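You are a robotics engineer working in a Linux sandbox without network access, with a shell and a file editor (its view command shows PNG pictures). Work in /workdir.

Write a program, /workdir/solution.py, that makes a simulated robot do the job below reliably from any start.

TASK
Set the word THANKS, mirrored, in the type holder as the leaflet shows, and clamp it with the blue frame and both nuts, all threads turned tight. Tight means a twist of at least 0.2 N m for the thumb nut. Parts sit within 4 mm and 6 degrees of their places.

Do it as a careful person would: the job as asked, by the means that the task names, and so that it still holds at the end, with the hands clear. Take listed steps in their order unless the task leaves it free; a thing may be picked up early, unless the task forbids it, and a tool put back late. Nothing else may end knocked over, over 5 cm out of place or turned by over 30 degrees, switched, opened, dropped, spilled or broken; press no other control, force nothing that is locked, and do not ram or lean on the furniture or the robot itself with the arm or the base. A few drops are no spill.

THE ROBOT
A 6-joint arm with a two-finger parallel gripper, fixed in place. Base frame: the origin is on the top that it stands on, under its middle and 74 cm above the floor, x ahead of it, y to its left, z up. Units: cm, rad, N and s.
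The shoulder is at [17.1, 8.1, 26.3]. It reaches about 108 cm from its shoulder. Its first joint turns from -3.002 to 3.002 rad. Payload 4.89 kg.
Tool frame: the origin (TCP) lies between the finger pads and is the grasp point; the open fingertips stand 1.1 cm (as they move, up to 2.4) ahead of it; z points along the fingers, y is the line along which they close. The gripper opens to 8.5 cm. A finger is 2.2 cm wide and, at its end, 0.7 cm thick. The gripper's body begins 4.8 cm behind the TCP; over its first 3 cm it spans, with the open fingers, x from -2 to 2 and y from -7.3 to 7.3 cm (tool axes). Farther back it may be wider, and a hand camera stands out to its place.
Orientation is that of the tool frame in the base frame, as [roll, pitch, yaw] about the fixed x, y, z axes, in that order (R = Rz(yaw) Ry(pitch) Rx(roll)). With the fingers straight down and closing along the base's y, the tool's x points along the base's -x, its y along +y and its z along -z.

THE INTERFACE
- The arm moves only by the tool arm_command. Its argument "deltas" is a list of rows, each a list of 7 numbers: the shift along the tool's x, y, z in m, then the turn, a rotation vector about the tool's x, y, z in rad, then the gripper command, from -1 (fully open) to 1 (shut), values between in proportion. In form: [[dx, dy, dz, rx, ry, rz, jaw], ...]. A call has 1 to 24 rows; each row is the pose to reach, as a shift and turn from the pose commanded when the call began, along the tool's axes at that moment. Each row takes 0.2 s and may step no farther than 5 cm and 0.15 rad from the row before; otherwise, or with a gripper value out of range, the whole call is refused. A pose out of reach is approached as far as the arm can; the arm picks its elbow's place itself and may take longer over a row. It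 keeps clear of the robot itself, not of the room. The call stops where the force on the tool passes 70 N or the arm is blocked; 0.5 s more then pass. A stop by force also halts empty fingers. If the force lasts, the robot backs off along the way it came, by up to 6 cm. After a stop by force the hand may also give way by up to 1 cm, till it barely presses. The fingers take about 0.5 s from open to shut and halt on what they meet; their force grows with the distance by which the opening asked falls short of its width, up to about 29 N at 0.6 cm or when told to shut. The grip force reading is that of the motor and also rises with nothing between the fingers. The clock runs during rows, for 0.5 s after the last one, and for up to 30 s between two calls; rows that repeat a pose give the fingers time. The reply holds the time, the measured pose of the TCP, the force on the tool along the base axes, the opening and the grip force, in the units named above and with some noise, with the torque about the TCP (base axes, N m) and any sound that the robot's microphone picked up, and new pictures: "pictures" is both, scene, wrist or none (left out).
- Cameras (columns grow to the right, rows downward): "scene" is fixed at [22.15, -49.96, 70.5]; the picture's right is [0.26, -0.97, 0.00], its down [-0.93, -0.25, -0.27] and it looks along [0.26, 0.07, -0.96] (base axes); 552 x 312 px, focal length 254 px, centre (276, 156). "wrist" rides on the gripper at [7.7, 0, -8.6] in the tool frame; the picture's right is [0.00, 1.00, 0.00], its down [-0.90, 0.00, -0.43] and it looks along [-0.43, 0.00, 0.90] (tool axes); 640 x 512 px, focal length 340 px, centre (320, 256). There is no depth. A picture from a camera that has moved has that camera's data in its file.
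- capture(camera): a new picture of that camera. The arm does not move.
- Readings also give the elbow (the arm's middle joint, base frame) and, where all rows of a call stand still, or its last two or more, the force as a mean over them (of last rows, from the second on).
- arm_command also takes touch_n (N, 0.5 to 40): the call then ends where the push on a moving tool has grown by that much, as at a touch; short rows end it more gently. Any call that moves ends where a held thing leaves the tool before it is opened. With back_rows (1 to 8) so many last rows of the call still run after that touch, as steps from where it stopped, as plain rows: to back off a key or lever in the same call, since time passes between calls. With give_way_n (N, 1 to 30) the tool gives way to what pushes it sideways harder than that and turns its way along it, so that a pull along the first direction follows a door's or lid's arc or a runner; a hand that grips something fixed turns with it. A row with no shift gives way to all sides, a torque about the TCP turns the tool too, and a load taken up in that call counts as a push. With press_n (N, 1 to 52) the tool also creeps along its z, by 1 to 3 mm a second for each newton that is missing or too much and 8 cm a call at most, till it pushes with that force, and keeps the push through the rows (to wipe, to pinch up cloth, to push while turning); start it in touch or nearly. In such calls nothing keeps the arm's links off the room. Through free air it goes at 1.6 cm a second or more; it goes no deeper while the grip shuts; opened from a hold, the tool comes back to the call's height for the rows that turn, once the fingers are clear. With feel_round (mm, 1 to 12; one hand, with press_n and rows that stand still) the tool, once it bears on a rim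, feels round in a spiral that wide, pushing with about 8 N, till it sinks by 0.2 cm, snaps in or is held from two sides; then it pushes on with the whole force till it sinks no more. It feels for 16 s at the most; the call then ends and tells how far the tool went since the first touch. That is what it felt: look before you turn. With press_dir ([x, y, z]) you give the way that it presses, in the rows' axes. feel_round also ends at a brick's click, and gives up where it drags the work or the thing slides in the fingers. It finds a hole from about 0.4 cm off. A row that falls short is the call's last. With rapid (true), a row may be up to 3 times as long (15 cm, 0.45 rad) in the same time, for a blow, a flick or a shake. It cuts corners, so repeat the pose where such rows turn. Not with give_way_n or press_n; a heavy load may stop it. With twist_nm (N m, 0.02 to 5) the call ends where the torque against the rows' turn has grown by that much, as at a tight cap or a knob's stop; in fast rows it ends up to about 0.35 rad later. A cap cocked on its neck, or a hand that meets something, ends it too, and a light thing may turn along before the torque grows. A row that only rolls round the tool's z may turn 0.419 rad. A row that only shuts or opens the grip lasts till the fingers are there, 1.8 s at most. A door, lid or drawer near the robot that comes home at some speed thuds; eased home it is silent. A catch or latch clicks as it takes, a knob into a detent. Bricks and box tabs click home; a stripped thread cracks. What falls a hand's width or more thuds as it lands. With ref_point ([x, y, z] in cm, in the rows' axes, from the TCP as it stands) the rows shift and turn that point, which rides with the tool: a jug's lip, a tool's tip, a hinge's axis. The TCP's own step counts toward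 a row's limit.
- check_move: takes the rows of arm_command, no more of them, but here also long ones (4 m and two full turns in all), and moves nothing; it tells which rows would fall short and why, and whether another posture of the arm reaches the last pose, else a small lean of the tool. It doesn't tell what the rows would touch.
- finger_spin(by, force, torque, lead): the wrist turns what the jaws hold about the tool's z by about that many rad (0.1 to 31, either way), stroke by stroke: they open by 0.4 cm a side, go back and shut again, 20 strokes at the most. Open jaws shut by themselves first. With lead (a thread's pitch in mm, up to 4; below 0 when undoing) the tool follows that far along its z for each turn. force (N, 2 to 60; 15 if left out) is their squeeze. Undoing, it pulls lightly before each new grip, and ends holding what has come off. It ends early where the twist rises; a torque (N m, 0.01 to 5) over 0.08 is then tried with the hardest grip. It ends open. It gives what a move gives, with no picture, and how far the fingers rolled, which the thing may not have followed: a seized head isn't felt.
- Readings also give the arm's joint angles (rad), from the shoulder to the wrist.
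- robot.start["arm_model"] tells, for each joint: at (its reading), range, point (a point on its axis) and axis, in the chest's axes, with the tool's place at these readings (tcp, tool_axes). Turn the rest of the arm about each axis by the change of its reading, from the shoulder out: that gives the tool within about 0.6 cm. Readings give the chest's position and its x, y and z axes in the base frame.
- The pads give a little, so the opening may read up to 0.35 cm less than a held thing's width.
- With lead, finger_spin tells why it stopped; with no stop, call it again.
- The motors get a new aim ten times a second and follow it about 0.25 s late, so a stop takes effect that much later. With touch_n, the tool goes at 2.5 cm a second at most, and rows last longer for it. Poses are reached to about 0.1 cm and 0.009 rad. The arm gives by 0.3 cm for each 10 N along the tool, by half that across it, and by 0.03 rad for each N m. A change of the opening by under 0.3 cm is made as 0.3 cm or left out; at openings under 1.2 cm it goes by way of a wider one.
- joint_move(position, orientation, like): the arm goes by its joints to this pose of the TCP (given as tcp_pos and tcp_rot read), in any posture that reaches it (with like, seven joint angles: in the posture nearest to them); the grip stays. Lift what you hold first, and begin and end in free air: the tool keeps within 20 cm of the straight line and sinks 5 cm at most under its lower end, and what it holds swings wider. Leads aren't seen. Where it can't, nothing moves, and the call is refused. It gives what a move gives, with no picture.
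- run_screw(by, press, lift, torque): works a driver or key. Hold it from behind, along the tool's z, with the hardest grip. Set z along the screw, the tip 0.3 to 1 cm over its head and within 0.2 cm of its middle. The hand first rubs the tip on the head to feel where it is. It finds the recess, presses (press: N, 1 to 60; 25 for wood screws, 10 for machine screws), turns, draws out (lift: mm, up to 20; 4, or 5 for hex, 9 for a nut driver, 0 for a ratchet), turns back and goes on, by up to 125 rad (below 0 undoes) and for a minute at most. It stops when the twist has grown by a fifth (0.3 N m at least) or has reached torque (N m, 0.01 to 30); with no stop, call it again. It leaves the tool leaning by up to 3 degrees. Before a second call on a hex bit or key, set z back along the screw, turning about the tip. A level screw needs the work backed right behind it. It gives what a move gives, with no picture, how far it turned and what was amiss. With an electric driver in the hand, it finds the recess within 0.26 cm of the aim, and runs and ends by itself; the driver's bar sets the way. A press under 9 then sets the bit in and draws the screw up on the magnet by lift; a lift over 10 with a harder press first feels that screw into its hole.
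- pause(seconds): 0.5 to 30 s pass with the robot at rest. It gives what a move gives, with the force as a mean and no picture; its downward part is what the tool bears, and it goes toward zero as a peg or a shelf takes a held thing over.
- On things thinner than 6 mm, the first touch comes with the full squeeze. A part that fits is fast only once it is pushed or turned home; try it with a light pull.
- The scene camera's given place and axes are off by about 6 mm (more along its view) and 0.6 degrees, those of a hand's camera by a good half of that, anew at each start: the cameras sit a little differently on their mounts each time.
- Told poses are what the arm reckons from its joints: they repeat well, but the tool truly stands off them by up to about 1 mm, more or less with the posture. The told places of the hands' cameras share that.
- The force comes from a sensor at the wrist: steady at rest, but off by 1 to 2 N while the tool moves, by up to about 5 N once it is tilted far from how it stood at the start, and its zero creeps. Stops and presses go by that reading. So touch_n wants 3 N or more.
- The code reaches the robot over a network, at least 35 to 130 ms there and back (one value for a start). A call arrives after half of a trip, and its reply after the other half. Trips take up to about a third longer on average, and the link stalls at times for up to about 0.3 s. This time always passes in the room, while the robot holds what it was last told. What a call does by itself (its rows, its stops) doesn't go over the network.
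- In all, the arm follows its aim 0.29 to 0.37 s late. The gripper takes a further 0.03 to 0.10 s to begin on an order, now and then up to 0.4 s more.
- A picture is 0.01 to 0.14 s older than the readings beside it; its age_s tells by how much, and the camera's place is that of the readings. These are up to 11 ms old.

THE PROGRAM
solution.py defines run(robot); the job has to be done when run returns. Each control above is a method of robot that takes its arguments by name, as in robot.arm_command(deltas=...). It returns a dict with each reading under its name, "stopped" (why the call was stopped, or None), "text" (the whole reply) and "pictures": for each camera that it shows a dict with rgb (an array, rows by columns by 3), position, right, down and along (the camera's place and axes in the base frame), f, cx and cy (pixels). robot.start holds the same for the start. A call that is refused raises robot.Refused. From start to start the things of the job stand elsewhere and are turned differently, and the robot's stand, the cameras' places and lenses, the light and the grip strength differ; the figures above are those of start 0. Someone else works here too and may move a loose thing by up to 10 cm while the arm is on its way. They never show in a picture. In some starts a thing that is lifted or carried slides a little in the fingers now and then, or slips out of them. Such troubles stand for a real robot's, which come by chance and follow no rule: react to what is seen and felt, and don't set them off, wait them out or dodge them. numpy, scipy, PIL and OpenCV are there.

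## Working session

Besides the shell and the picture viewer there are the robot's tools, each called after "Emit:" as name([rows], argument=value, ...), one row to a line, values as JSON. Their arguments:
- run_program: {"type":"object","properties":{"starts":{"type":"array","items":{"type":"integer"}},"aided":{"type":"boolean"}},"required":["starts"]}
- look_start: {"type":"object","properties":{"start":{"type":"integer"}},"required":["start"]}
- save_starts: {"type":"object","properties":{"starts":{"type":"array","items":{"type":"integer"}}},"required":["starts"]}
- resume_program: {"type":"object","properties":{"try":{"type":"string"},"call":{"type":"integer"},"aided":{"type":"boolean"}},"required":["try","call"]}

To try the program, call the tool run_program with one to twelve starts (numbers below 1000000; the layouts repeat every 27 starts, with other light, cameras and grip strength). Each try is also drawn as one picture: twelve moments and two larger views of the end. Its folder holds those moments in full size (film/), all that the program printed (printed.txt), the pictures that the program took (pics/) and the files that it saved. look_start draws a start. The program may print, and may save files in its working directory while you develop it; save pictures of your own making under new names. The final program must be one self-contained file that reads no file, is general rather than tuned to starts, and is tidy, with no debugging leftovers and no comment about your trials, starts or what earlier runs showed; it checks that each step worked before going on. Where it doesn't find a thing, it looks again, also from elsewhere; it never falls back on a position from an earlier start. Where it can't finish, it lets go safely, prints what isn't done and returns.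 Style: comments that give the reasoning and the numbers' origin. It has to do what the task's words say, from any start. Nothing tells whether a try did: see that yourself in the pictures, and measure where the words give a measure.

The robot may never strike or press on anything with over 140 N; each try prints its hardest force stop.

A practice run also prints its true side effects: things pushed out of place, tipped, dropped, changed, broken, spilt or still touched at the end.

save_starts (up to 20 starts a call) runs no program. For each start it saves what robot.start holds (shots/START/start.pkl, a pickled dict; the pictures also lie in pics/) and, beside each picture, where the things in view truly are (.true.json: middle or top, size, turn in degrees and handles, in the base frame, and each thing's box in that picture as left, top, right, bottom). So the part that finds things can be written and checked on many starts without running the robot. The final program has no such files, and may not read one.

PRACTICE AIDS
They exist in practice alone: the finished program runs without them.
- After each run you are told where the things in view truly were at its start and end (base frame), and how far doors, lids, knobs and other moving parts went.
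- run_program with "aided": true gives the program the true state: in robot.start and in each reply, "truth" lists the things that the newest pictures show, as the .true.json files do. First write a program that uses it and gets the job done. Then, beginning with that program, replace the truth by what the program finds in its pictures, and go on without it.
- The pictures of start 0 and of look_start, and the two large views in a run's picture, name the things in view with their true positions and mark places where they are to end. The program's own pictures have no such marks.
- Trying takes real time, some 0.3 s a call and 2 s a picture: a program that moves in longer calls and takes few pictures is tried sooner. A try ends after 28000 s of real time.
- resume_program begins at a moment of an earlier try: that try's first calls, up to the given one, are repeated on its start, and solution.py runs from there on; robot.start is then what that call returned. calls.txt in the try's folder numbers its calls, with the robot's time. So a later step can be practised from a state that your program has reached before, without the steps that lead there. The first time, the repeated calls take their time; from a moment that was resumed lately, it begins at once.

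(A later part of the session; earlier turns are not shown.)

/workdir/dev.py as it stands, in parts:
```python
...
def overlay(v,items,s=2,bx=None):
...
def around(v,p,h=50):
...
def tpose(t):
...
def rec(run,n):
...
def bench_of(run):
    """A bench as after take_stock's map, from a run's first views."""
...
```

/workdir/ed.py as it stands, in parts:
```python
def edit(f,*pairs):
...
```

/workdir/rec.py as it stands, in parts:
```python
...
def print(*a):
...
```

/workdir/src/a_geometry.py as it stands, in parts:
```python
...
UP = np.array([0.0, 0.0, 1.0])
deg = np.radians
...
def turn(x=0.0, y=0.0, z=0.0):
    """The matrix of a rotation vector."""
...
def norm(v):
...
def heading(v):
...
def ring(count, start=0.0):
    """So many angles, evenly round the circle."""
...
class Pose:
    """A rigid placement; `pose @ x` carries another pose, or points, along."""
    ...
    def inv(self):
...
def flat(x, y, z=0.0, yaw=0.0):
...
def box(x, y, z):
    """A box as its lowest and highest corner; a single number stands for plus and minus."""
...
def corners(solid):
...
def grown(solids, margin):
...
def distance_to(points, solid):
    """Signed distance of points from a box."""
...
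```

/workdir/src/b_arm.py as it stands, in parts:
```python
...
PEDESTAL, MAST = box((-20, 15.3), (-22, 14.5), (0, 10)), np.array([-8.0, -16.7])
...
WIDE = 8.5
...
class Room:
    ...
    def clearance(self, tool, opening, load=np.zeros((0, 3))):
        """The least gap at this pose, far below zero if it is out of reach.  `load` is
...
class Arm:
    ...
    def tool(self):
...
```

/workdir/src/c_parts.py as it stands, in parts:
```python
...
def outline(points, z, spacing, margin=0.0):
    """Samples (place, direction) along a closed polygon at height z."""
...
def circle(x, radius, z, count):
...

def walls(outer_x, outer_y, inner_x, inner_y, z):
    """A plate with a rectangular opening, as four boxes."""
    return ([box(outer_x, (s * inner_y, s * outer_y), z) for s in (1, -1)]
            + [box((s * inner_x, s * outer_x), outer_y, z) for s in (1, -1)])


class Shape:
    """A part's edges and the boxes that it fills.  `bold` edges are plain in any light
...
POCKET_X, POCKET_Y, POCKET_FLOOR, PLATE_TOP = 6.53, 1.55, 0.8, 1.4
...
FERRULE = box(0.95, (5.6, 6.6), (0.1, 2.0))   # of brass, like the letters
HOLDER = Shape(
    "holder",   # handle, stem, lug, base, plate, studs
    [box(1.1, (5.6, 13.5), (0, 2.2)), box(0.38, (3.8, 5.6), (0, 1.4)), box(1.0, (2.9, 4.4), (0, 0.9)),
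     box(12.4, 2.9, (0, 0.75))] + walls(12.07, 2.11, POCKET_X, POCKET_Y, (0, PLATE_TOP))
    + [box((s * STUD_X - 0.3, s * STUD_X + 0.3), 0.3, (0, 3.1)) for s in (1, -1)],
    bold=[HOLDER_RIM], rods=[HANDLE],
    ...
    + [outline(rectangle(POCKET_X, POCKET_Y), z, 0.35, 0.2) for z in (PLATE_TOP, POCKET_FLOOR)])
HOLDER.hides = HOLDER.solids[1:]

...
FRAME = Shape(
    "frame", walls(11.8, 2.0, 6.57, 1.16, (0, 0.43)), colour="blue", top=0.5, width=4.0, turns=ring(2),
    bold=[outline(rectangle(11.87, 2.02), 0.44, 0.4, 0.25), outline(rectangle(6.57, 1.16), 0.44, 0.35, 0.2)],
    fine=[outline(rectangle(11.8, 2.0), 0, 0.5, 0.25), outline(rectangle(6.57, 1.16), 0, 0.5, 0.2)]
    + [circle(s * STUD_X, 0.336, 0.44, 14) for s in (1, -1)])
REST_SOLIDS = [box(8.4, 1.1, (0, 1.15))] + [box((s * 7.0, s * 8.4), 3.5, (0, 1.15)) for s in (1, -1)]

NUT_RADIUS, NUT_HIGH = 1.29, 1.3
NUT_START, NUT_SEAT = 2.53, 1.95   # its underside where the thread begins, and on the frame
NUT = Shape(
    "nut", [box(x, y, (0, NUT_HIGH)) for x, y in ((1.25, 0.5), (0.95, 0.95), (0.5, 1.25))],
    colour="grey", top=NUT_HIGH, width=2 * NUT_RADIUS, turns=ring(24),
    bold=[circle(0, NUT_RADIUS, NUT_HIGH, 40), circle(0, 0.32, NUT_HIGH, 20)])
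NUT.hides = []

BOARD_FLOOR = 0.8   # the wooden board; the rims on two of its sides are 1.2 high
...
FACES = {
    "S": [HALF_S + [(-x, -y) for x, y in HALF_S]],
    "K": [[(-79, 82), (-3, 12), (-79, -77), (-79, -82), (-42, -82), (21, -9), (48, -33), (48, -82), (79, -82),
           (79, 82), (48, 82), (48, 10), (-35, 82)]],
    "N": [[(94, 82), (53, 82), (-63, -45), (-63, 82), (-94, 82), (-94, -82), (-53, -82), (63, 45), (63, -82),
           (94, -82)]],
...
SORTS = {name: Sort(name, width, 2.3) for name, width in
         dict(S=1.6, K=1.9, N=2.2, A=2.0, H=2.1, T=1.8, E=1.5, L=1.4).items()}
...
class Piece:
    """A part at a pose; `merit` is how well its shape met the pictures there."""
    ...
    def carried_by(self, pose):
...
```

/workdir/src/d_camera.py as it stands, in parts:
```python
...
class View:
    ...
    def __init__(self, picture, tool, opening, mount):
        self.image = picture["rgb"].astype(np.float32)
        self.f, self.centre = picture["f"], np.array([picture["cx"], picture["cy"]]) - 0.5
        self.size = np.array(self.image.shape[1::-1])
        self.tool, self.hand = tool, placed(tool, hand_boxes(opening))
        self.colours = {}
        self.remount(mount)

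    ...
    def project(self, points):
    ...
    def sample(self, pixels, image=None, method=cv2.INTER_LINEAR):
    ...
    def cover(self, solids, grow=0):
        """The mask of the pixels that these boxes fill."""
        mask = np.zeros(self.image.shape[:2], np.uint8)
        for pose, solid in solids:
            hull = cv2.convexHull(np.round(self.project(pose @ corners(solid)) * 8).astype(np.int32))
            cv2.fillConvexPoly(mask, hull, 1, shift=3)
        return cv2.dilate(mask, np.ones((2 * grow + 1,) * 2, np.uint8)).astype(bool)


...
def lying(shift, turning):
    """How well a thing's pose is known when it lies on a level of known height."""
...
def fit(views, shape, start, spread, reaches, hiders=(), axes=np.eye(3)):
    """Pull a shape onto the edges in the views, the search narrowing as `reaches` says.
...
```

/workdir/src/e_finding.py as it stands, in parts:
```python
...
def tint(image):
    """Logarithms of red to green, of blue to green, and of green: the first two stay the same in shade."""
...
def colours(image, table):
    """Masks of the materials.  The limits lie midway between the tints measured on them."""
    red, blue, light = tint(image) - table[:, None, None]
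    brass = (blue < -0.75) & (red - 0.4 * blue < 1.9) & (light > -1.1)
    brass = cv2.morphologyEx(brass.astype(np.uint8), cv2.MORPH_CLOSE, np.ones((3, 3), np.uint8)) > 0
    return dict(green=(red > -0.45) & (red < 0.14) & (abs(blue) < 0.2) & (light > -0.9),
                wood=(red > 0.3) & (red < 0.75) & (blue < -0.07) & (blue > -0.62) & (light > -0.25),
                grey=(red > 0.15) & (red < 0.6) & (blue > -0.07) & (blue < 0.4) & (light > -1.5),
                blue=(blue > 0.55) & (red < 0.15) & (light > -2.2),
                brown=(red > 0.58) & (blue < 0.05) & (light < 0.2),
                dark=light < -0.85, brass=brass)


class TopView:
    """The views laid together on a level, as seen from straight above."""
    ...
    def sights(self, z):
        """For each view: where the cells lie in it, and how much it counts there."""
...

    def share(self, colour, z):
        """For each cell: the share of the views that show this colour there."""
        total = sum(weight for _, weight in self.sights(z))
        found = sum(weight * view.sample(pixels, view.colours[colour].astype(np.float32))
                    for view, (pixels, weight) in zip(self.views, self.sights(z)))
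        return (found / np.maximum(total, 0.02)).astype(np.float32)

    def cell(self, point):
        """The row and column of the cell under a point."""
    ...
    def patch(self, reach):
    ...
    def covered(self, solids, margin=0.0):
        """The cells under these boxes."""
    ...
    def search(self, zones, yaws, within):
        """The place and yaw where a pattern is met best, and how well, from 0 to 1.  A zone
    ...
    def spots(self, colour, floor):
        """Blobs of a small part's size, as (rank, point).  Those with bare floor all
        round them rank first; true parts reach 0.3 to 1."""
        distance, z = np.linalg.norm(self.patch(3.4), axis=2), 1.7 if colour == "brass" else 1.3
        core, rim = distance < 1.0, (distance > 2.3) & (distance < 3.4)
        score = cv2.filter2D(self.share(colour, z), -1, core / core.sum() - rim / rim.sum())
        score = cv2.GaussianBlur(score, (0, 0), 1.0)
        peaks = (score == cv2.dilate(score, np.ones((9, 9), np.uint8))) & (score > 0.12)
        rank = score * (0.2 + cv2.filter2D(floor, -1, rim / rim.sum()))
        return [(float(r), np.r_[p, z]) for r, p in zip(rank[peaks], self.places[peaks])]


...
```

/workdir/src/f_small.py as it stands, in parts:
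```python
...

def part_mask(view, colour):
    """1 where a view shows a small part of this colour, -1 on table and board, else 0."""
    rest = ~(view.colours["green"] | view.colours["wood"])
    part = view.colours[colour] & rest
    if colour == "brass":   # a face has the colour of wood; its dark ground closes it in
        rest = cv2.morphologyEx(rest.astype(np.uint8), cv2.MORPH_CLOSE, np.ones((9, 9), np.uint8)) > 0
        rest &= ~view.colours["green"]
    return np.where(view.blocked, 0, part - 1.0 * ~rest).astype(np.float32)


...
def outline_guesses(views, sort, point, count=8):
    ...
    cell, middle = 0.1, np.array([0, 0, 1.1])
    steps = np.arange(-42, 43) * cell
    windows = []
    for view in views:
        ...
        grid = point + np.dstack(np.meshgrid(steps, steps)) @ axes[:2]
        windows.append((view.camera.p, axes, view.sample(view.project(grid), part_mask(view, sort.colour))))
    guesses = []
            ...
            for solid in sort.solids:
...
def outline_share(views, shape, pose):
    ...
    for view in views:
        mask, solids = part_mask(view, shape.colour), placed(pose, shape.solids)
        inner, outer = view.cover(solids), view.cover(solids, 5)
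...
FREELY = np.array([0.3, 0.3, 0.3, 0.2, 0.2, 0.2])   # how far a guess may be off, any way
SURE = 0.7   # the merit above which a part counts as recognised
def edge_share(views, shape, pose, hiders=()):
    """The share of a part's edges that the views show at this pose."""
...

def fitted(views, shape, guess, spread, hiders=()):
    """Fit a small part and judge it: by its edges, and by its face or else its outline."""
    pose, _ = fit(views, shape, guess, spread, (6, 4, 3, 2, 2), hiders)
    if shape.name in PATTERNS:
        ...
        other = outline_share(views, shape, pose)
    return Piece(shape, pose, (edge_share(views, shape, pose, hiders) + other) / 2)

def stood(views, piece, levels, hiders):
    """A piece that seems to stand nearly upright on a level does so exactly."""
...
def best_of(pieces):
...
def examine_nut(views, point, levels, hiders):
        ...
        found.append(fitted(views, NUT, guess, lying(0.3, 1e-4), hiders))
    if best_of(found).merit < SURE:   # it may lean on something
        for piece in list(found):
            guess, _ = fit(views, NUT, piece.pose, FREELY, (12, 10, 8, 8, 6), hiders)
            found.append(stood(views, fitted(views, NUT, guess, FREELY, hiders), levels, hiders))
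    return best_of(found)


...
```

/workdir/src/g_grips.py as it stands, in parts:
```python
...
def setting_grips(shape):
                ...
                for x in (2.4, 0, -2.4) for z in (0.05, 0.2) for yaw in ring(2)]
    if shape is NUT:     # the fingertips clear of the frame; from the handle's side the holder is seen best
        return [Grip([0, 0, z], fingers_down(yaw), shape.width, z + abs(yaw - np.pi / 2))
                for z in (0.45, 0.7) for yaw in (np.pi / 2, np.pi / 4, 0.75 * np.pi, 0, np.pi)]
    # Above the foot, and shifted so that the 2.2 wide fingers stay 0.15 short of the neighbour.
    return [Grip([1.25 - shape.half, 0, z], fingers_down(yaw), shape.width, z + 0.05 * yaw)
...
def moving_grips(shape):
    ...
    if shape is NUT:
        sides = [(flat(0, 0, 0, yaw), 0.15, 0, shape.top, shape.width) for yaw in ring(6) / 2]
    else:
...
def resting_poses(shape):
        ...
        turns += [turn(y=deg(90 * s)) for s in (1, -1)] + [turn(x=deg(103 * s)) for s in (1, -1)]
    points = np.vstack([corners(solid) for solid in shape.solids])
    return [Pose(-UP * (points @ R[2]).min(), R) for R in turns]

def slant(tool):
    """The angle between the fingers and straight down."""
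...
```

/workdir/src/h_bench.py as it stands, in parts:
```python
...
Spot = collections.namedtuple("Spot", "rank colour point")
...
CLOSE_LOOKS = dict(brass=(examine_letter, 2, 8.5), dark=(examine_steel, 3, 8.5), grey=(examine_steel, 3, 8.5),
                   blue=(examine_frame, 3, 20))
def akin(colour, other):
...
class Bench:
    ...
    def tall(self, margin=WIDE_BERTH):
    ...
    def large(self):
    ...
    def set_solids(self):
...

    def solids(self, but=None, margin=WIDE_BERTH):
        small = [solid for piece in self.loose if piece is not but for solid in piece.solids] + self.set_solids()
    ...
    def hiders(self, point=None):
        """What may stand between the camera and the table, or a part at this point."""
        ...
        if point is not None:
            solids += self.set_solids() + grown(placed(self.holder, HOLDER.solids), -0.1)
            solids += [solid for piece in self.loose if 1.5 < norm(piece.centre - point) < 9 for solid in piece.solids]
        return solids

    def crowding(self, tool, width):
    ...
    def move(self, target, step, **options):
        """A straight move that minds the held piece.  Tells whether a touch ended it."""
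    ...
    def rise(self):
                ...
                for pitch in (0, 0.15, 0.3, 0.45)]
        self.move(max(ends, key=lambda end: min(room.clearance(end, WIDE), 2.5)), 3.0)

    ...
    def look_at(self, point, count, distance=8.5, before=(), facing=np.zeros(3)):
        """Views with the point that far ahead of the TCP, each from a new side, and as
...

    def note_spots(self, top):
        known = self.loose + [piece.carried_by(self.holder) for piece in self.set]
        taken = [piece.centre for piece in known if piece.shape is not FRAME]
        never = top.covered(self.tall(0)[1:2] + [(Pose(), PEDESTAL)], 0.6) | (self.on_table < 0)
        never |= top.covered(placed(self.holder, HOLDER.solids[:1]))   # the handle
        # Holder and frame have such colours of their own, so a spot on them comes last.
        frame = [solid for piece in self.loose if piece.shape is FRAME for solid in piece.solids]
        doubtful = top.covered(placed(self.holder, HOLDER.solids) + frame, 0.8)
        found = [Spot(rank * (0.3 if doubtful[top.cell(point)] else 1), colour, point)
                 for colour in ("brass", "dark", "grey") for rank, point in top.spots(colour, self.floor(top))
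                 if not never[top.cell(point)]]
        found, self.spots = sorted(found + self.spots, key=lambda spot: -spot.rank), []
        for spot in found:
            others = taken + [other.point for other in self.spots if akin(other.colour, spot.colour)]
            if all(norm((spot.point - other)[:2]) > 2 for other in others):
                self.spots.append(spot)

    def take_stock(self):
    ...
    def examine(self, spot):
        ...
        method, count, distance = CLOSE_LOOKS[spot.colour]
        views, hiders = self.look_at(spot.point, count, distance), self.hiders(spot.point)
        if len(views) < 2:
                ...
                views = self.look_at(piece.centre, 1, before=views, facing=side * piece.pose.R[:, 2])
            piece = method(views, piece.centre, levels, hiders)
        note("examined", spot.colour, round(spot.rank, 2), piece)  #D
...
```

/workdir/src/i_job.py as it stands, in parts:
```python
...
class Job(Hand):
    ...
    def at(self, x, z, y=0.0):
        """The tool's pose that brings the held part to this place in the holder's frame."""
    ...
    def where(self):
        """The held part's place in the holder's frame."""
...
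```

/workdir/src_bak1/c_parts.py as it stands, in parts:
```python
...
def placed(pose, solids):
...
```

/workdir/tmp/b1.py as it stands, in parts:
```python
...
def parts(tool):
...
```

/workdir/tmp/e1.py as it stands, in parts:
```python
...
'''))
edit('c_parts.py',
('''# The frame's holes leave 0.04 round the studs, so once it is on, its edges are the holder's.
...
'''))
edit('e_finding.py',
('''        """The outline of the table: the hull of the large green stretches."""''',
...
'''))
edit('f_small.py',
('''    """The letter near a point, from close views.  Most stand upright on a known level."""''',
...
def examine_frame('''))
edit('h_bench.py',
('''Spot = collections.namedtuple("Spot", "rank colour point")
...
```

View /workdir/tmp/o.png

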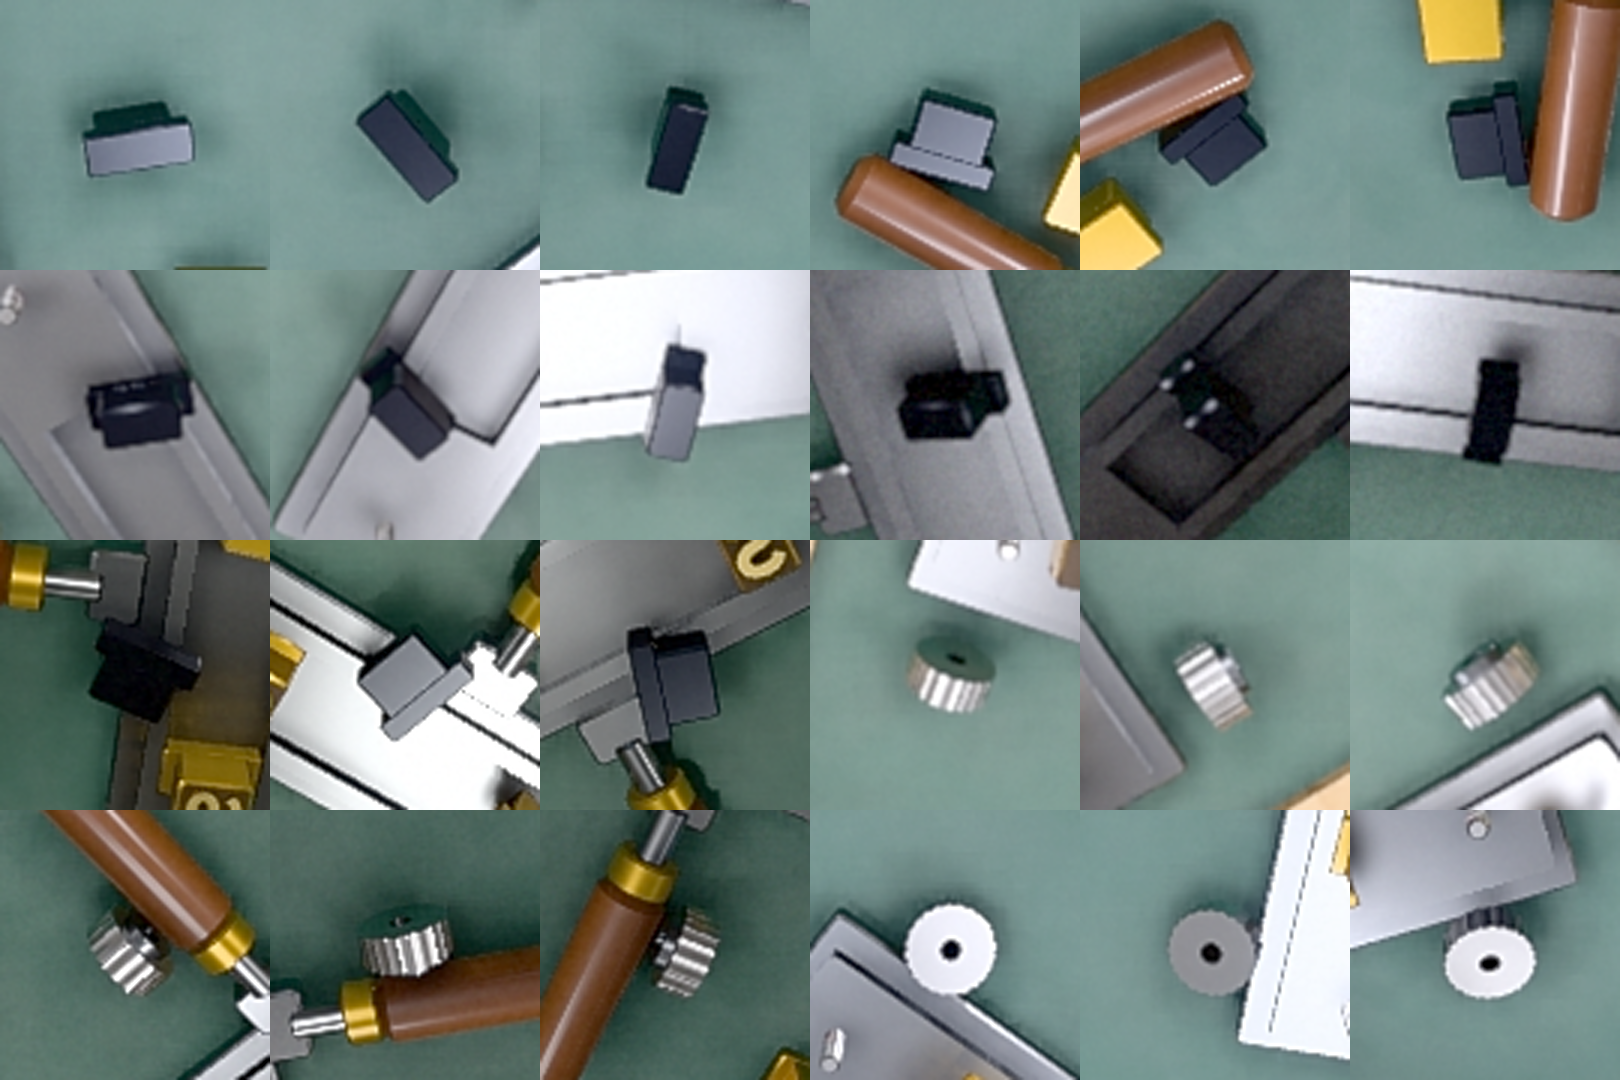

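```bash
cd /workdir && cat > tmp/s4.py <<'EOF'
import sys; sys.path.insert(0,'/workdir')
from dev import *
ims=[]
def N(r,z): return Shape('nut',[],bold=[circle(0,1.29,1.3,40),circle(0,1.29,z,40),circle(0,r,0,20),circle(0,0.32,0,12),circle(0,0.32,1.3,12)])
sh=N(0.62,0.3)
for run,lo,hi,flip in (('023_start21',832,838,0),('023_start15',812,818,0),('023_start8',663,669,1)):
    V=[rec(run,k) for k in sorted(int(f[-8:-4]) for f in glob.glob(f'runs/{run}/v*.pkl')) if lo<k<=hi][-3:]
    T=[t for v in V for t in v.d['truth'] if 'nut' in t['name']]
    t=min(T,key=lambda t:norm(np.array(t['centre'])-V[0].tool.p)); print(t)
    best=None
    for a in ring(24):
        R=turn(z=a)@turn(y=deg(t['tilt'])); g=Pose(np.array(t['centre'])-R[:,2]*0.65,R)
        p,m=fit(V,sh,g,FREELY*0.5,(4,3,2))
        if not best or m>best[1]: best=p,m
    print(best[1])
    ims+=[overlay(v,[(sh,best[0])],5,around(v,t['centre'],50)) for v in V]
Image.fromarray(np.vstack([np.hstack(ims[i:i+3]) for i in range(0,9,3)])).save('tmp/o.png')
EOF
python3 tmp/s4.py
```

```text
{'name': 'thumb nut', 'centre': [31.7, -66.0, 1.3], 'size': [2.6, 2.6, 1.3], 'yaw': 89.0, 'tilt': 90, 'foot_top_z': [-0.4, 3.0]}
0.5388008292340513
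{'name': 'thumb nut', 'centre': [26.2, -55.4, 1.3], 'size': [2.6, 2.6, 1.3], 'yaw': 3.0, 'tilt': 90, 'foot_top_z': [-0.5, 3.1]}
0.5820764253188075
{'name': 'thumb nut', 'centre': [20.5, -75.5, 0.7], 'size': [2.6, 2.6, 1.3], 'yaw': 79.0, 'tilt': 180, 'foot_top_z': [0.0, 1.3]}
0.5915253867621885
```

View /workdir/tmp/o.png

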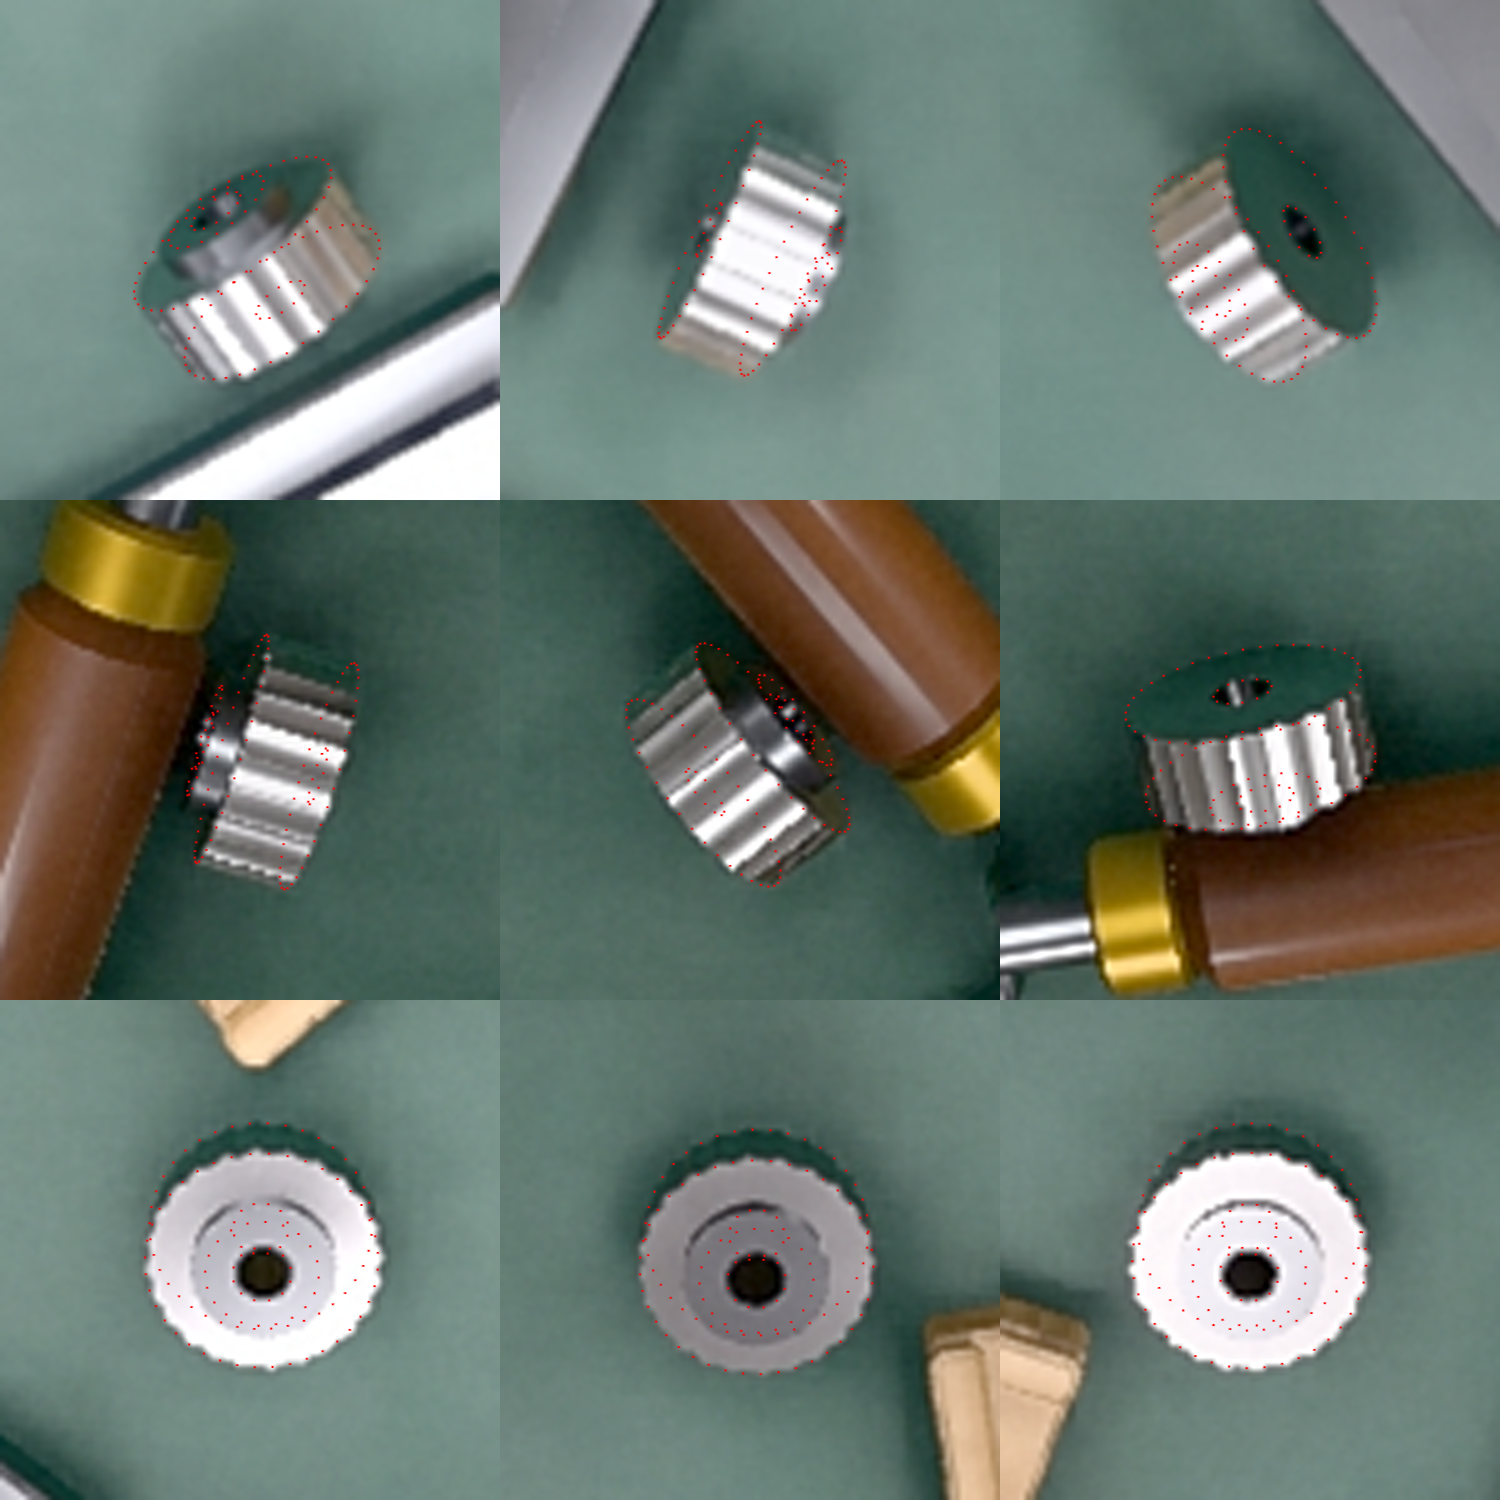

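```bash
cd /workdir && cat > /tmp/e.py <<'EOF'
exec(open('ed.py').read())
edit('c_parts.py',("""def walls(outer_x""","""def rounded(radius):
    \"\"\"Half sizes of three crossed rectangles that nearly fill a circle.\"\"\"
    return radius * np.array([(0.97, 0.39), (0.74, 0.74), (0.39, 0.97)])


def walls(outer_x"""),
("""HOLDER = Shape(
    "holder",   # handle, stem, lug, base, plate, studs
    [box(1.1, (5.6, 13.5), (0, 2.2)), box(0.38, (3.8, 5.6), (0, 1.4)), box(1.0, (2.9, 4.4), (0, 0.9)),
     box(12.4, 2.9, (0, 0.75))] + walls(12.07, 2.11, POCKET_X, POCKET_Y, (0, PLATE_TOP))
""","""HANDLE_SOLIDS = [box(x, (5.6, 13.5), (1.05 - z, 1.05 + z)) for x, z in rounded(1.1)]
HOLDER = Shape(
    "holder",   # the handle, its stem and lug, the base, the plate, the studs
    HANDLE_SOLIDS + [box(0.38, (3.8, 5.6), (0, 1.4)), box(1.0, (2.9, 4.4), (0, 0.9)), box(12.4, 2.9, (0, 0.75))]
    + walls(12.07, 2.11, POCKET_X, POCKET_Y, (0, PLATE_TOP))
"""),("HOLDER.hides = HOLDER.solids[1:]","HOLDER.hides = HOLDER.solids[len(HANDLE_SOLIDS):]"),
("NUT_RADIUS, NUT_HIGH = 1.29, 1.3\n","NUT_RADIUS, NUT_HIGH, BOSS_HIGH = 1.29, 1.3, 0.3   # a knurled disc with a boss under it\n"),
("""    "nut", [box(x, y, (0, NUT_HIGH)) for x, y in ((1.25, 0.5), (0.95, 0.95), (0.5, 1.25))],
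""","""    "nut", [box(x, y, (BOSS_HIGH, NUT_HIGH)) for x, y in rounded(NUT_RADIUS)] + [box(0.6, 0.6, (0, BOSS_HIGH))],
"""),
("""circle(0, 0.32, NUT_HIGH, 20)])
NUT.hides = []
""","""circle(0, 0.32, NUT_HIGH, 20), circle(0, 0.32, 0, 20)],
    fine=[circle(0, NUT_RADIUS, BOSS_HIGH, 40)])
"""))
edit('d_camera.py',("self.colours = {}","self.colours, self.parts = {}, {}"))
edit('e_finding.py',
("grey=(red > 0.15) & (red < 0.6) & (blue > -0.07) & (blue < 0.4) & (light > -1.5),","grey=(red > 0.15) & (red < 0.6) & (blue > -0.07) & (blue < 0.55) & (light > -1.5),"),
('''    def share(self, colour, z):
        """For each cell: the share of the views that show this colour there."""
        total = sum(weight for _, weight in self.sights(z))
        found = sum(weight * view.sample(pixels, view.colours[colour].astype(np.float32))
                    for view, (pixels, weight) in zip(self.views, self.sights(z)))
        return (found / np.maximum(total, 0.02)).astype(np.float32)
''','''    def share(self, colour, z, of_parts=False):
        """For each cell: the share of the views that show this colour there, or a new part of it."""
        total = found = np.zeros(self.places.shape[:2])
        for view, (pixels, weight) in zip(self.views, self.sights(z)):
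            mask = (view.parts if of_parts else view.colours)[colour] > 0
            total, found = total + weight, found + weight * view.sample(pixels, mask.astype(np.float32))
        return (found / np.maximum(total, 0.02)).astype(np.float32)
'''),
('''        """Blobs of a small part's size, as (rank, point).  Those with bare floor all
        round them rank first; true parts reach 0.3 to 1."""
        distance, z = np.linalg.norm(self.patch(3.4), axis=2), 1.7 if colour == "brass" else 1.3
        core, rim = distance < 1.0, (distance > 2.3) & (distance < 3.4)
        score = cv2.filter2D(self.share(colour, z), -1, core / core.sum() - rim / rim.sum())
        score = cv2.GaussianBlur(score, (0, 0), 1.0)
        peaks = (score == cv2.dilate(score, np.ones((9, 9), np.uint8))) & (score > 0.12)
        rank = score * (0.2 + cv2.filter2D(floor, -1, rim / rim.sum()))
        return [(float(r), np.r_[p, z]) for r, p in zip(rank[peaks], self.places[peaks])]
''','''        """Blobs of a small part's size, on the table or on something, as (rank, point).  Those
        with known floor all round them rank first; true parts reach 0.3 to 1."""
        distance, heights = np.linalg.norm(self.patch(3.4), axis=2), np.array([1.4, 2.8])
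        core, rim = distance < 1.0, (distance > 2.3) & (distance < 3.4)
        scores = np.array([cv2.GaussianBlur(cv2.filter2D(
            self.share(colour, z, True), -1, core / core.sum() - rim / rim.sum()), (0, 0), 1.0) for z in heights])
        score, points = scores.max(0), np.dstack([self.places, heights[scores.argmax(0)]])
        peaks = (score == cv2.dilate(score, np.ones((9, 9), np.uint8))) & (score > 0.1)
        rank = score * (0.2 + cv2.filter2D(floor, -1, rim / rim.sum()) ** 2)
        return [(float(r), point) for r, point in zip(rank[peaks], points[peaks])]
'''))
edit('f_small.py',('''def part_mask(view, colour):
    """1 where a view shows a small part of this colour, -1 on table and board, else 0."""
    rest = ~(view.colours["green"] | view.colours["wood"])
    part = view.colours[colour] & rest
    if colour == "brass":   # a face has the colour of wood; its dark ground closes it in
        rest = cv2.morphologyEx(rest.astype(np.uint8), cv2.MORPH_CLOSE, np.ones((9, 9), np.uint8)) > 0
        rest &= ~view.colours["green"]
    return np.where(view.blocked, 0, part - 1.0 * ~rest).astype(np.float32)
''','''def morphed(mask, operation, size):
    return cv2.morphologyEx(mask.astype(np.uint8), operation, np.ones((size, size), np.uint8)) > 0


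def mark_parts(view, holder, known):
    """Note, by colour, where a view shows small parts that are not known yet: 1 on them,
    -1 where there is none, 0 where it cannot be told.  `known` is solids by colour."""
    has, light = view.colours, tint(view.image)[2]
    brassy = view.cover(known["brass"] + [(holder, FERRULE)], 2)
    handle = view.cover(placed(holder, HANDLE_SOLIDS), 1) & has["brown"] & ~has["brass"]
    plain = has["green"] | has["wood"] | has["blue"] | handle
    # A letter's face has the colour of wood; its dark ground closes it in.
    not_brass = has["green"] | ~morphed(~(plain | has["grey"]), cv2.MORPH_CLOSE, 9)
    brass = 1.0 * (has["brass"] & ~plain & ~brassy) - not_brass
    # The holder may be as dark as the spacer is in another light, but the spacer on it is darker still.
    bare = view.cover(placed(holder, HOLDER.solids), 2) & ~view.cover(known["blue"], -2)
    plate = view.cover([(holder, box(12, 2, (PLATE_TOP, PLATE_TOP)))]) & bare & ~brassy
    near = [cv2.GaussianBlur((plate * layer).astype(np.float32), (0, 0), 30) for layer in (light, 1)]
    darker = morphed(plate & (light < near[0] / (near[1] + 1e-6) - 0.25), cv2.MORPH_OPEN, 5)
    unknown = ~(bare | brassy | view.cover(known["dark"] + known["grey"], 2)) | darker
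    steel = 1.0 * ((has["grey"] | has["dark"]) & unknown & ~plain & ~has["brass"]) - (plain | has["brass"])
    # A nut's upright sides mirror the table, a little darker than it is.
    mirrored = has["green"] & (light < np.median(np.r_[light[has["green"]], 0]) - 0.35)
    masks = dict(brass=brass, dark=np.where(plate & ~darker, -1, steel), grey=steel * ~mirrored)
    view.parts = {colour: (mask * ~view.blocked).astype(np.float32) for colour, mask in masks.items()}
'''),
("view.sample(view.project(grid), part_mask(view, sort.colour))","view.sample(view.project(grid), view.parts[sort.colour])"),
("part_mask(view, shape.colour), placed","view.parts[shape.colour], placed"),
('''def fitted(views, shape, guess, spread, hiders=()):
    """Fit a small part and judge it: by its edges, and by its face or else its outline."""
''','''def unrest(shape, pose, solids):
    """By how much, beyond the fit's error, a part would sink into the table and the things on it, or float."""
    points = pose @ np.vstack([corners(solid) for solid in shape.solids] + [shape.edges[:, :3]])
    gap = min([points[:, 2].min()] + [distance_to(at.inv() @ points, solid).min() for at, solid in solids])
    return max(-gap - 0.12, gap - 0.2, 0)


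def fitted(views, shape, guess, spread, hiders):
    """Fit a small part and judge it: by its edges, by its face or else its outline, and by how it rests."""
'''),
("return Piece(shape, pose, (edge_share(views, shape, pose, hiders) + other) / 2)","return Piece(shape, pose, (edge_share(views, shape, pose, hiders) + other - unrest(shape, pose, hiders)) / 2)"),
('''    if best_of(found).merit < SURE:   # it may lean on something
        for piece in list(found):
            guess, _ = fit(views, NUT, piece.pose, FREELY, (12, 10, 8, 8, 6), hiders)
            found.append(stood(views, fitted(views, NUT, guess, FREELY, hiders), levels, hiders))
    return best_of(found)
''','''    found += [fitted(views, NUT, piece.pose @ Pose(UP * NUT_HIGH, turn(x=np.pi)), lying(0.3, 1e-4), hiders)
              for piece in found]   # upside down
    if best_of(found).merit < SURE:   # it may lean on something, or stand on its rim
        on_rim = [flat(*point[:2], level + NUT_RADIUS, yaw) @ Pose([-0.8, 0, 0], turn(y=np.pi / 2))
                  for level in levels[:2] for yaw in ring(12)]
        for pose in [piece.pose for piece in found] + on_rim:
            guess, _ = fit(views, NUT, pose, FREELY, (12, 10, 8, 8, 6), hiders)
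            found.append(stood(views, fitted(views, NUT, guess, FREELY, hiders), levels, hiders))
    nut = best_of(found)
    # It is round, so its y may as well be level.
    return Piece(NUT, nut.pose @ flat(0, 0, 0, heading(nut.pose.R[2])), nut.merit)
'''))
edit('d_camera.py',('''        """The mask of the pixels that these boxes fill."""
''','''        """The mask of the pixels that these boxes fill, grown or shrunk by so many."""
'''),("        return cv2.dilate(mask, np.ones((2 * grow + 1,) * 2, np.uint8)).astype(bool)","        return (cv2.dilate if grow > 0 else cv2.erode)(mask, np.ones((2 * abs(grow) + 1,) * 2, np.uint8)) > 0"))
edit('g_grips.py',("sides = [(flat(0, 0, 0, yaw), 0.15, 0, shape.top, shape.width) for yaw in ring(6) / 2]",
"sides = [(flat(0, 0, BOSS_HIGH, yaw), 0.15, 0, NUT_HIGH - BOSS_HIGH, shape.width) for yaw in ring(6) / 2]"),
("""    points = np.vstack([corners(solid) for solid in shape.solids])
    return [Pose(-UP""","""    if shape is NUT:
        turns += [turn(y=deg(90)) @ turn(z=yaw) for yaw in ring(12)]
    points = np.vstack([corners(solid) for solid in shape.solids])
    return [Pose(-UP"""))
edit('h_bench.py',
("""            solids += self.set_solids() + grown(placed(self.holder, HOLDER.solids), -0.1)
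            solids += [solid for piece in self.loose if 1.5 < norm(piece.centre - point) < 9 for solid in piece.solids]
        return solids
""","""            others = [solid for piece in self.pieces() if norm(piece.centre - point) > 0.5 for solid in piece.solids]
            solids += [(pose, solid) for pose, solid in grown(self.large() + others, -0.03)
                       if distance_to(pose.inv() @ point, solid) < 7]
        return solids
"""),
("""    def solids(self, but""","""    def pieces(self):
        return self.loose + [piece.carried_by(self.holder) for piece in self.set]

    def solids(self, but"""),
("""    def note_spots(self, top):
        known = self.loose + [piece.carried_by(self.holder) for piece in self.set]
        taken = [piece.centre for piece in known if piece.shape is not FRAME]
        never = top.covered(self.tall(0)[1:2] + [(Pose(), PEDESTAL)], 0.6) | (self.on_table < 0)
        never |= top.covered(placed(self.holder, HOLDER.solids[:1]))   # the handle
        # Holder and frame have such colours of their own, so a spot on them comes last.
        frame = [solid for piece in self.loose if piece.shape is FRAME for solid in piece.solids]
        doubtful = top.covered(placed(self.holder, HOLDER.solids) + frame, 0.8)
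        found = [Spot(rank * (0.3 if doubtful[top.cell(point)] else 1), colour, point)
                 for colour in ("brass", "dark", "grey") for rank, point in top.spots(colour, self.floor(top))
                 if not never[top.cell(point)]]
        found, self.spots = sorted(found + self.spots, key=lambda spot: -spot.rank), []
        for spot in found:
            others = taken + [other.point for other in self.spots if akin(other.colour, spot.colour)]
            if all(norm((spot.point - other)[:2]) > 2 for other in others):
                self.spots.append(spot)
""","""    def mark(self, views):
        known = collections.defaultdict(list, brass=placed(self.frame_rest, REST_SOLIDS))   # its wood, in shade
        for piece in self.pieces():
            known[piece.shape.colour] += piece.solids
        for view in views:
            mark_parts(view, self.holder, known)
        return views

    def note_spots(self, top):
        self.mark(top.views)
        never = top.covered(self.tall(0)[1:2] + [(Pose(), PEDESTAL)], 0.6) | (self.on_table < 1)
        floor = np.maximum(self.floor(top), top.covered(self.large() + [
            solid for piece in self.pieces() for solid in piece.solids], 0.5))
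        found = [Spot(rank, colour, point) for colour in ("brass", "dark") for rank, point in top.spots(colour, floor)
                 if not never[top.cell(point)]]
        found, self.spots = sorted(found + self.spots, key=lambda spot: -spot.rank), []
        for spot in found:
            if all(norm((spot.point - other.point)[:2]) > 2 for other in self.spots if other.colour == spot.colour):
                self.spots.append(spot)
"""),
("views, hiders = self.look_at(spot.point, count, distance), self.hiders(spot.point)","views, hiders = self.mark(self.look_at(spot.point, count, distance)), self.hiders(spot.point)"),
("piece = method(views, piece.centre, levels, hiders)","piece = method(self.mark(views), piece.centre, levels, hiders)"),
("""        self.move(max(ends, key=lambda end: min(room.clearance(end, WIDE), 2.5)), 3.0)""",
"""        self.move(max(ends, key=lambda end: min(room.clearance(end, WIDE), 2.5) - 6 * slant(end)), 3.0)"""))
EOF
python3 /tmp/e.py; ./build.sh
cat > tmp/d2.py <<'EOF'
"""offline: the drops of a batch; spots from the wide views, recognition from the close ones"""
import sys,re; sys.path.insert(0,'/workdir')
from dev import *
from multiprocessing import Pool
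SH=dict(SORTS,nut=NUT)
def key(t):
    w=t['name'].split(); return w[-1].upper() if w[0]=='brass' else w[-1]
def cases(run):
    L=open(run+'/notes.txt').read().split('\n'); fs=sorted(int(f[-8:-4]) for f in glob.glob(run+'/v*.pkl'))
    for i,l in enumerate(L):
        if ' X DROP' in l:
            n=int(l.split()[0]); name=l.split()[3]
            end=next((int(m.split()[0]) for m in L[i:] if re.search('X RESULT|CRASH|hover',m)),9999)
            yield run,n,name,[k for k in fs if n<k<=end]
def state(b,V,name):
    T={}
    for v in V:
        for t in v.d['truth']: T[key(t),round(t['centre'][0]),round(t['centre'][1])]=t
    mine=[t for t in T.values() if key(t)==name]
    if not mine: return None
    t=min(mine,key=lambda t:norm(np.array(t['centre'])-V[0].holder.p) if name=='nut' and 0 else norm(np.array(t['centre'])-np.mean([v.tool.p for v in V[:3]],0)))
    b.holder=V[0].holder; b.loose=[p for p in b.loose if p.shape is FRAME]; b.spots=[]
    for o in T.values():
        if o is not t and key(o) in SH and not o.get('tilt') and norm(np.array(o['centre'])-b.holder.p)<25:
            b.loose.append(Piece(SH[key(o)],tpose(o),1))
    return t
def one(run):
    out=[]
    try: b=bench_of(run)
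    except Exception as e: return out
    for run,n,name,ks in cases(run):
        if len(ks)<3: continue
        V=[rec(run,k) for k in ks]; t=state(b,V,name)
        if not t: out.append(f'{run[5:]} {n} {name} unseen'); continue
        c=np.array(t['centre']); b.note_spots(TopView(V[:3],b.hiders()))
        col='brass' if name in FACES else 'dark'
        S=[s for s in b.spots if s.colour==col]; mine=[s for s in S if norm((s.point-c)[:2])<1.8]
        others=[round(s.rank,2) for s in S if s not in mine[:1] and norm((s.point-c)[:2])<13] if 0 else [round(s.rank,2) for s in S if norm((s.point-c)[:2])<13 and not(mine and s is mine[0])]
        line=f"{run[9:]} {n} {name} at {np.round(b.holder.inv()@c,1)} t{t.get('tilt',0)} spot "+(f'{mine[0].rank:.2f} d{norm(mine[0].point-c):.1f}' if mine else 'NONE')+f' others {others[:3]}'
        C=[v for v in V[3:] if norm(v.camera.p-c)<22 and norm(v.project(c)-[320,256])<150 and norm((v.tool@[0.5,0,8.5])-c)<3.5][:4]
        if len(C)>=2:
            p=mine[0].point if mine else c; t0=time.time()
            levels=[0.0,BOARD_FLOOR]+([PLATE_TOP,NUT_SEAT] if distance_to(b.holder.inv()@p,box(12.5,3,9))<0 else [])
            r=CLOSE_LOOKS[col][0](b.mark(C),p,levels,b.hiders(p))
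            line+=f' | {len(C)}v {r.name} w{getattr(r.shape,"half",0)*2:.1f} m{r.merit:.2f} err{norm(r.centre-c):.2f} t{np.degrees(r.pose.tilt):.0f} {time.time()-t0:.0f}s'
        out.append(line)
    return out
if __name__=='__main__':
    cv2.setNumThreads(1)
    with Pool(8) as p:
        for o in p.imap(one,sorted(glob.glob(f'runs/{sys.argv[1]}*'))):
            for l in o: print(l)
EOF
nproc; OMP_NUM_THREADS=1 timeout 550 python3 tmp/d2.py 023
```

```text
1989 solution.py
2
start15 153 N at [-8.4  5.2  1.3] t180 spot 0.89 d0.4 others [0.15, 0.13] | 4v letter w2.1 m0.81 err0.08 t178 18s
start15 267 A at [-3.  13.8  1.3] t104 spot 1.02 d0.2 others [0.18] | 4v letter w2.0 m0.80 err0.07 t103 17s
start15 357 H at [ 1.8 -9.8  1.3] t104 spot 0.60 d0.5 others [] | 4v letter w2.0 m0.76 err0.18 t106 16s
start15 464 T at [3.2 7.  1.3] t180 spot 0.64 d0.4 others [0.19] | 4v letter w1.8 m0.79 err0.12 t179 15s
start15 591 spacer at [-10.3   6.    1.1] t180 spot 0.81 d0.4 others [0.13, 0.12] | 4v spacer w1.2 m0.77 err0.15 t177 9s
start15 680 nut at [4.6 0.1 1.5] t0 spot 0.22 d1.1 others []
start15 723 spacer at [-4.4  6.   0.6] t90 spot 0.80 d0.8 others [0.24] | 4v spacer w1.2 m0.76 err0.09 t90 5s
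start15 804 nut at [-1.9  7.7  1.3] t90 spot 0.70 d0.3 others [0.22, 0.19] | 4v nut w0.0 m0.77 err0.08 t90 5s
start20 181 A at [-6.5 -5.6  1. ] t90 spot 0.80 d0.5 others [] | 4v letter w1.9 m0.71 err0.10 t92 17s
start20 242 H at [3.6 7.2 1.3] t180 spot 0.97 d0.2 others [] | 2v letter w2.2 m0.48 err0.44 t14 10s
start20 288 T at [11.2 -7.6  0.9] t90 spot 0.74 d0.6 others [] | 4v letter w1.6 m0.75 err0.12 t94 16s
start20 415 spacer at [ 5.2 -7.9  1.1] t180 spot 0.84 d0.3 others []
start20 514 nut at [-9.4  4.1  0.8] t16 spot 0.99 d0.8 others [0.25] | 4v nut w0.0 m0.72 err0.06 t16 18s
start20 645 spacer at [ 2.5 11.6  0.6] t90 spot 0.83 d0.9 others [0.22, 0.15] | 3v spacer w1.2 m0.57 err0.06 t100 7s
start20 715 nut at [-11.1   5.    1.3] t90 spot 0.76 d0.2 others [0.22]
start21 79 S at [9.3 5.  0.8] t90 spot 0.78 d0.6 others [] | 4v letter w1.6 m0.78 err0.09 t90 17s
start21 175 K at [-1.3  1.4  2.6] t74 spot 0.64 d0.5 others [0.12]
start21 219 N at [4.9 6.5 1.1] t90 spot 0.99 d0.4 others [0.56, 0.15] | 2v letter w1.4 m0.42 err0.20 t94 9s
start21 395 H at [ 2.9 10.3  1.1] t90 spot 0.41 d0.3 others [0.44, 0.41] | 2v letter w1.6 m0.15 err0.44 t16 10s
start21 429 T at [-8.4  1.   2.7] t0 spot 0.41 d1.3 others []
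start21 478 spacer at [ 6.2 -1.5  2.5] t0 spot 0.68 d1.3 others [0.15, 0.12]
start21 563 nut at [ 9.3 -0.7  2.6] t46 spot NONE others [0.64, 0.21, 0.15]
start21 825 nut at [-10.3  -5.1   1.3] t90 spot 0.72 d0.1 others [] | 3v nut w0.0 m0.62 err0.33 t98 14s
start25 142 N at [-9.  -0.8  2.7] t0 spot 0.60 d1.4 others []
start25 174 A at [2.7 6.6 1.5] t132 spot 1.01 d0.2 others [0.18] | 4v letter w2.0 m0.74 err0.09 t133 17s
start25 222 H at [3.4 9.9 1.1] t90 spot 0.44 d0.7 others [0.64] | 2v letter w2.2 m0.46 err2.23 t11 9s
start25 280 T at [  9.8 -11.7   0.9] t90 spot 0.81 d0.5 others [] | 4v letter w1.8 m0.81 err0.06 t92 17s
start25 439 spacer at [ 10.3 -10.6   1.1] t0 spot 0.91 d0.3 others [] | 4v spacer w1.2 m0.81 err0.07 t0 16s
start25 492 nut at [8.4 3.8 1.1] t154 spot 0.85 d0.5 others [0.36, 0.21, 0.2]
start25 554 spacer at [ 7.1 -7.8  0.6] t90 spot 0.99 d0.8 others [0.9, 0.15] | 4v spacer w1.2 m0.76 err0.10 t89 9s
start25 664 nut at [9.2 1.2 2.8] t90 spot 0.41 d1.4 others [0.76, 0.29, 0.24] | 4v nut w0.0 m0.83 err0.07 t90 4s
start6 116 K at [2.9 5.3 1.3] t0 spot 0.43 d0.7 others [0.43] | 3v K w1.9 m0.83 err0.17 t0 2s
start6 166 N at [10.3 -7.1  1.3] t180 spot 0.71 d0.2 others [] | 4v letter w2.2 m0.74 err0.09 t179 17s
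start6 199 A at [-8.6 -0.5  2.7] t0 spot 0.51 d1.3 others []
start6 274 H at [3.5 6.9 1.3] t180 spot 0.97 d0.1 others [0.37] | 4v letter w2.1 m0.79 err0.09 t179 18s
start6 371 T at [-7.5  6.9  0.9] t90 spot 0.67 d0.5 others [0.38] | 4v letter w1.6 m0.80 err0.08 t94 17s
start6 420 spacer at [ 2.4 -0.8  2.3] t23 spot 0.88 d0.9 others [0.2]
start7 141 K at [ 5.6 -4.   1.8] t32 spot 0.77 d0.5 others [] | 2v K w1.9 m0.79 err0.15 t32 7s
start7 214 N at [-6.3 -7.4  1.3] t180 spot 0.94 d0.2 others [] | 4v letter w2.1 m0.73 err0.07 t179 18s
start7 269 A at [-6.4  6.7  1. ] t90 spot 1.05 d0.4 others [0.32] | 4v letter w2.0 m0.85 err0.07 t92 18s
start7 357 H at [-5.2  4.3  1.7] t76 spot 0.44 d0.6 others [1.06, 0.23] | 4v letter w2.1 m0.77 err0.12 t78 17s
start7 548 T at [3.3 0.  2.1] t104 spot 0.90 d0.7 others [0.89, 0.45]
start7 591 spacer at [-2.3  2.7  2. ] t91 spot 0.48 d1.3 others [0.3]
start7 681 nut at [-8.9  5.   1.3] t90 spot 0.77 d0.1 others [0.36, 0.27, 0.12]
start8 176 N at [3.3 7.9 1.1] t90 spot 0.72 d0.4 others [0.13] | 4v letter w1.9 m0.55 err0.51 t105 17s
start8 206 A at [-8.8  5.5  1.3] t104 spot 0.80 d0.4 others [0.9] | 4v letter w1.9 m0.79 err0.17 t105 18s
start8 290 H at [ 4.9 -1.6  2.7] t0 spot 0.57 d1.3 others [0.94]
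start8 344 T at [-5.8 -6.9  0.9] t90 spot 1.07 d0.5 others [] | 4v letter w1.6 m0.78 err0.11 t92 18s
start8 422 spacer at [-8.9  4.5  1. ] t95 spot 0.93 d0.4 others [0.16] | 4v spacer w1.2 m0.71 err0.17 t96 13s
start8 529 nut at [-9.   4.8  0.7] t0 spot 1.08 d0.7 others [] | 4v nut w0.0 m0.89 err0.07 t0 1s
start8 572 spacer at [-8.7 11.1  0.6] t90 spot 0.96 d0.9 others [] | 4v spacer w1.2 m0.80 err0.03 t91 7s
start8 655 nut at [-10.9  -7.1   0.7] t180 spot 1.07 d0.7 others [] | 4v nut w0.0 m0.90 err0.10 t180 0s
```

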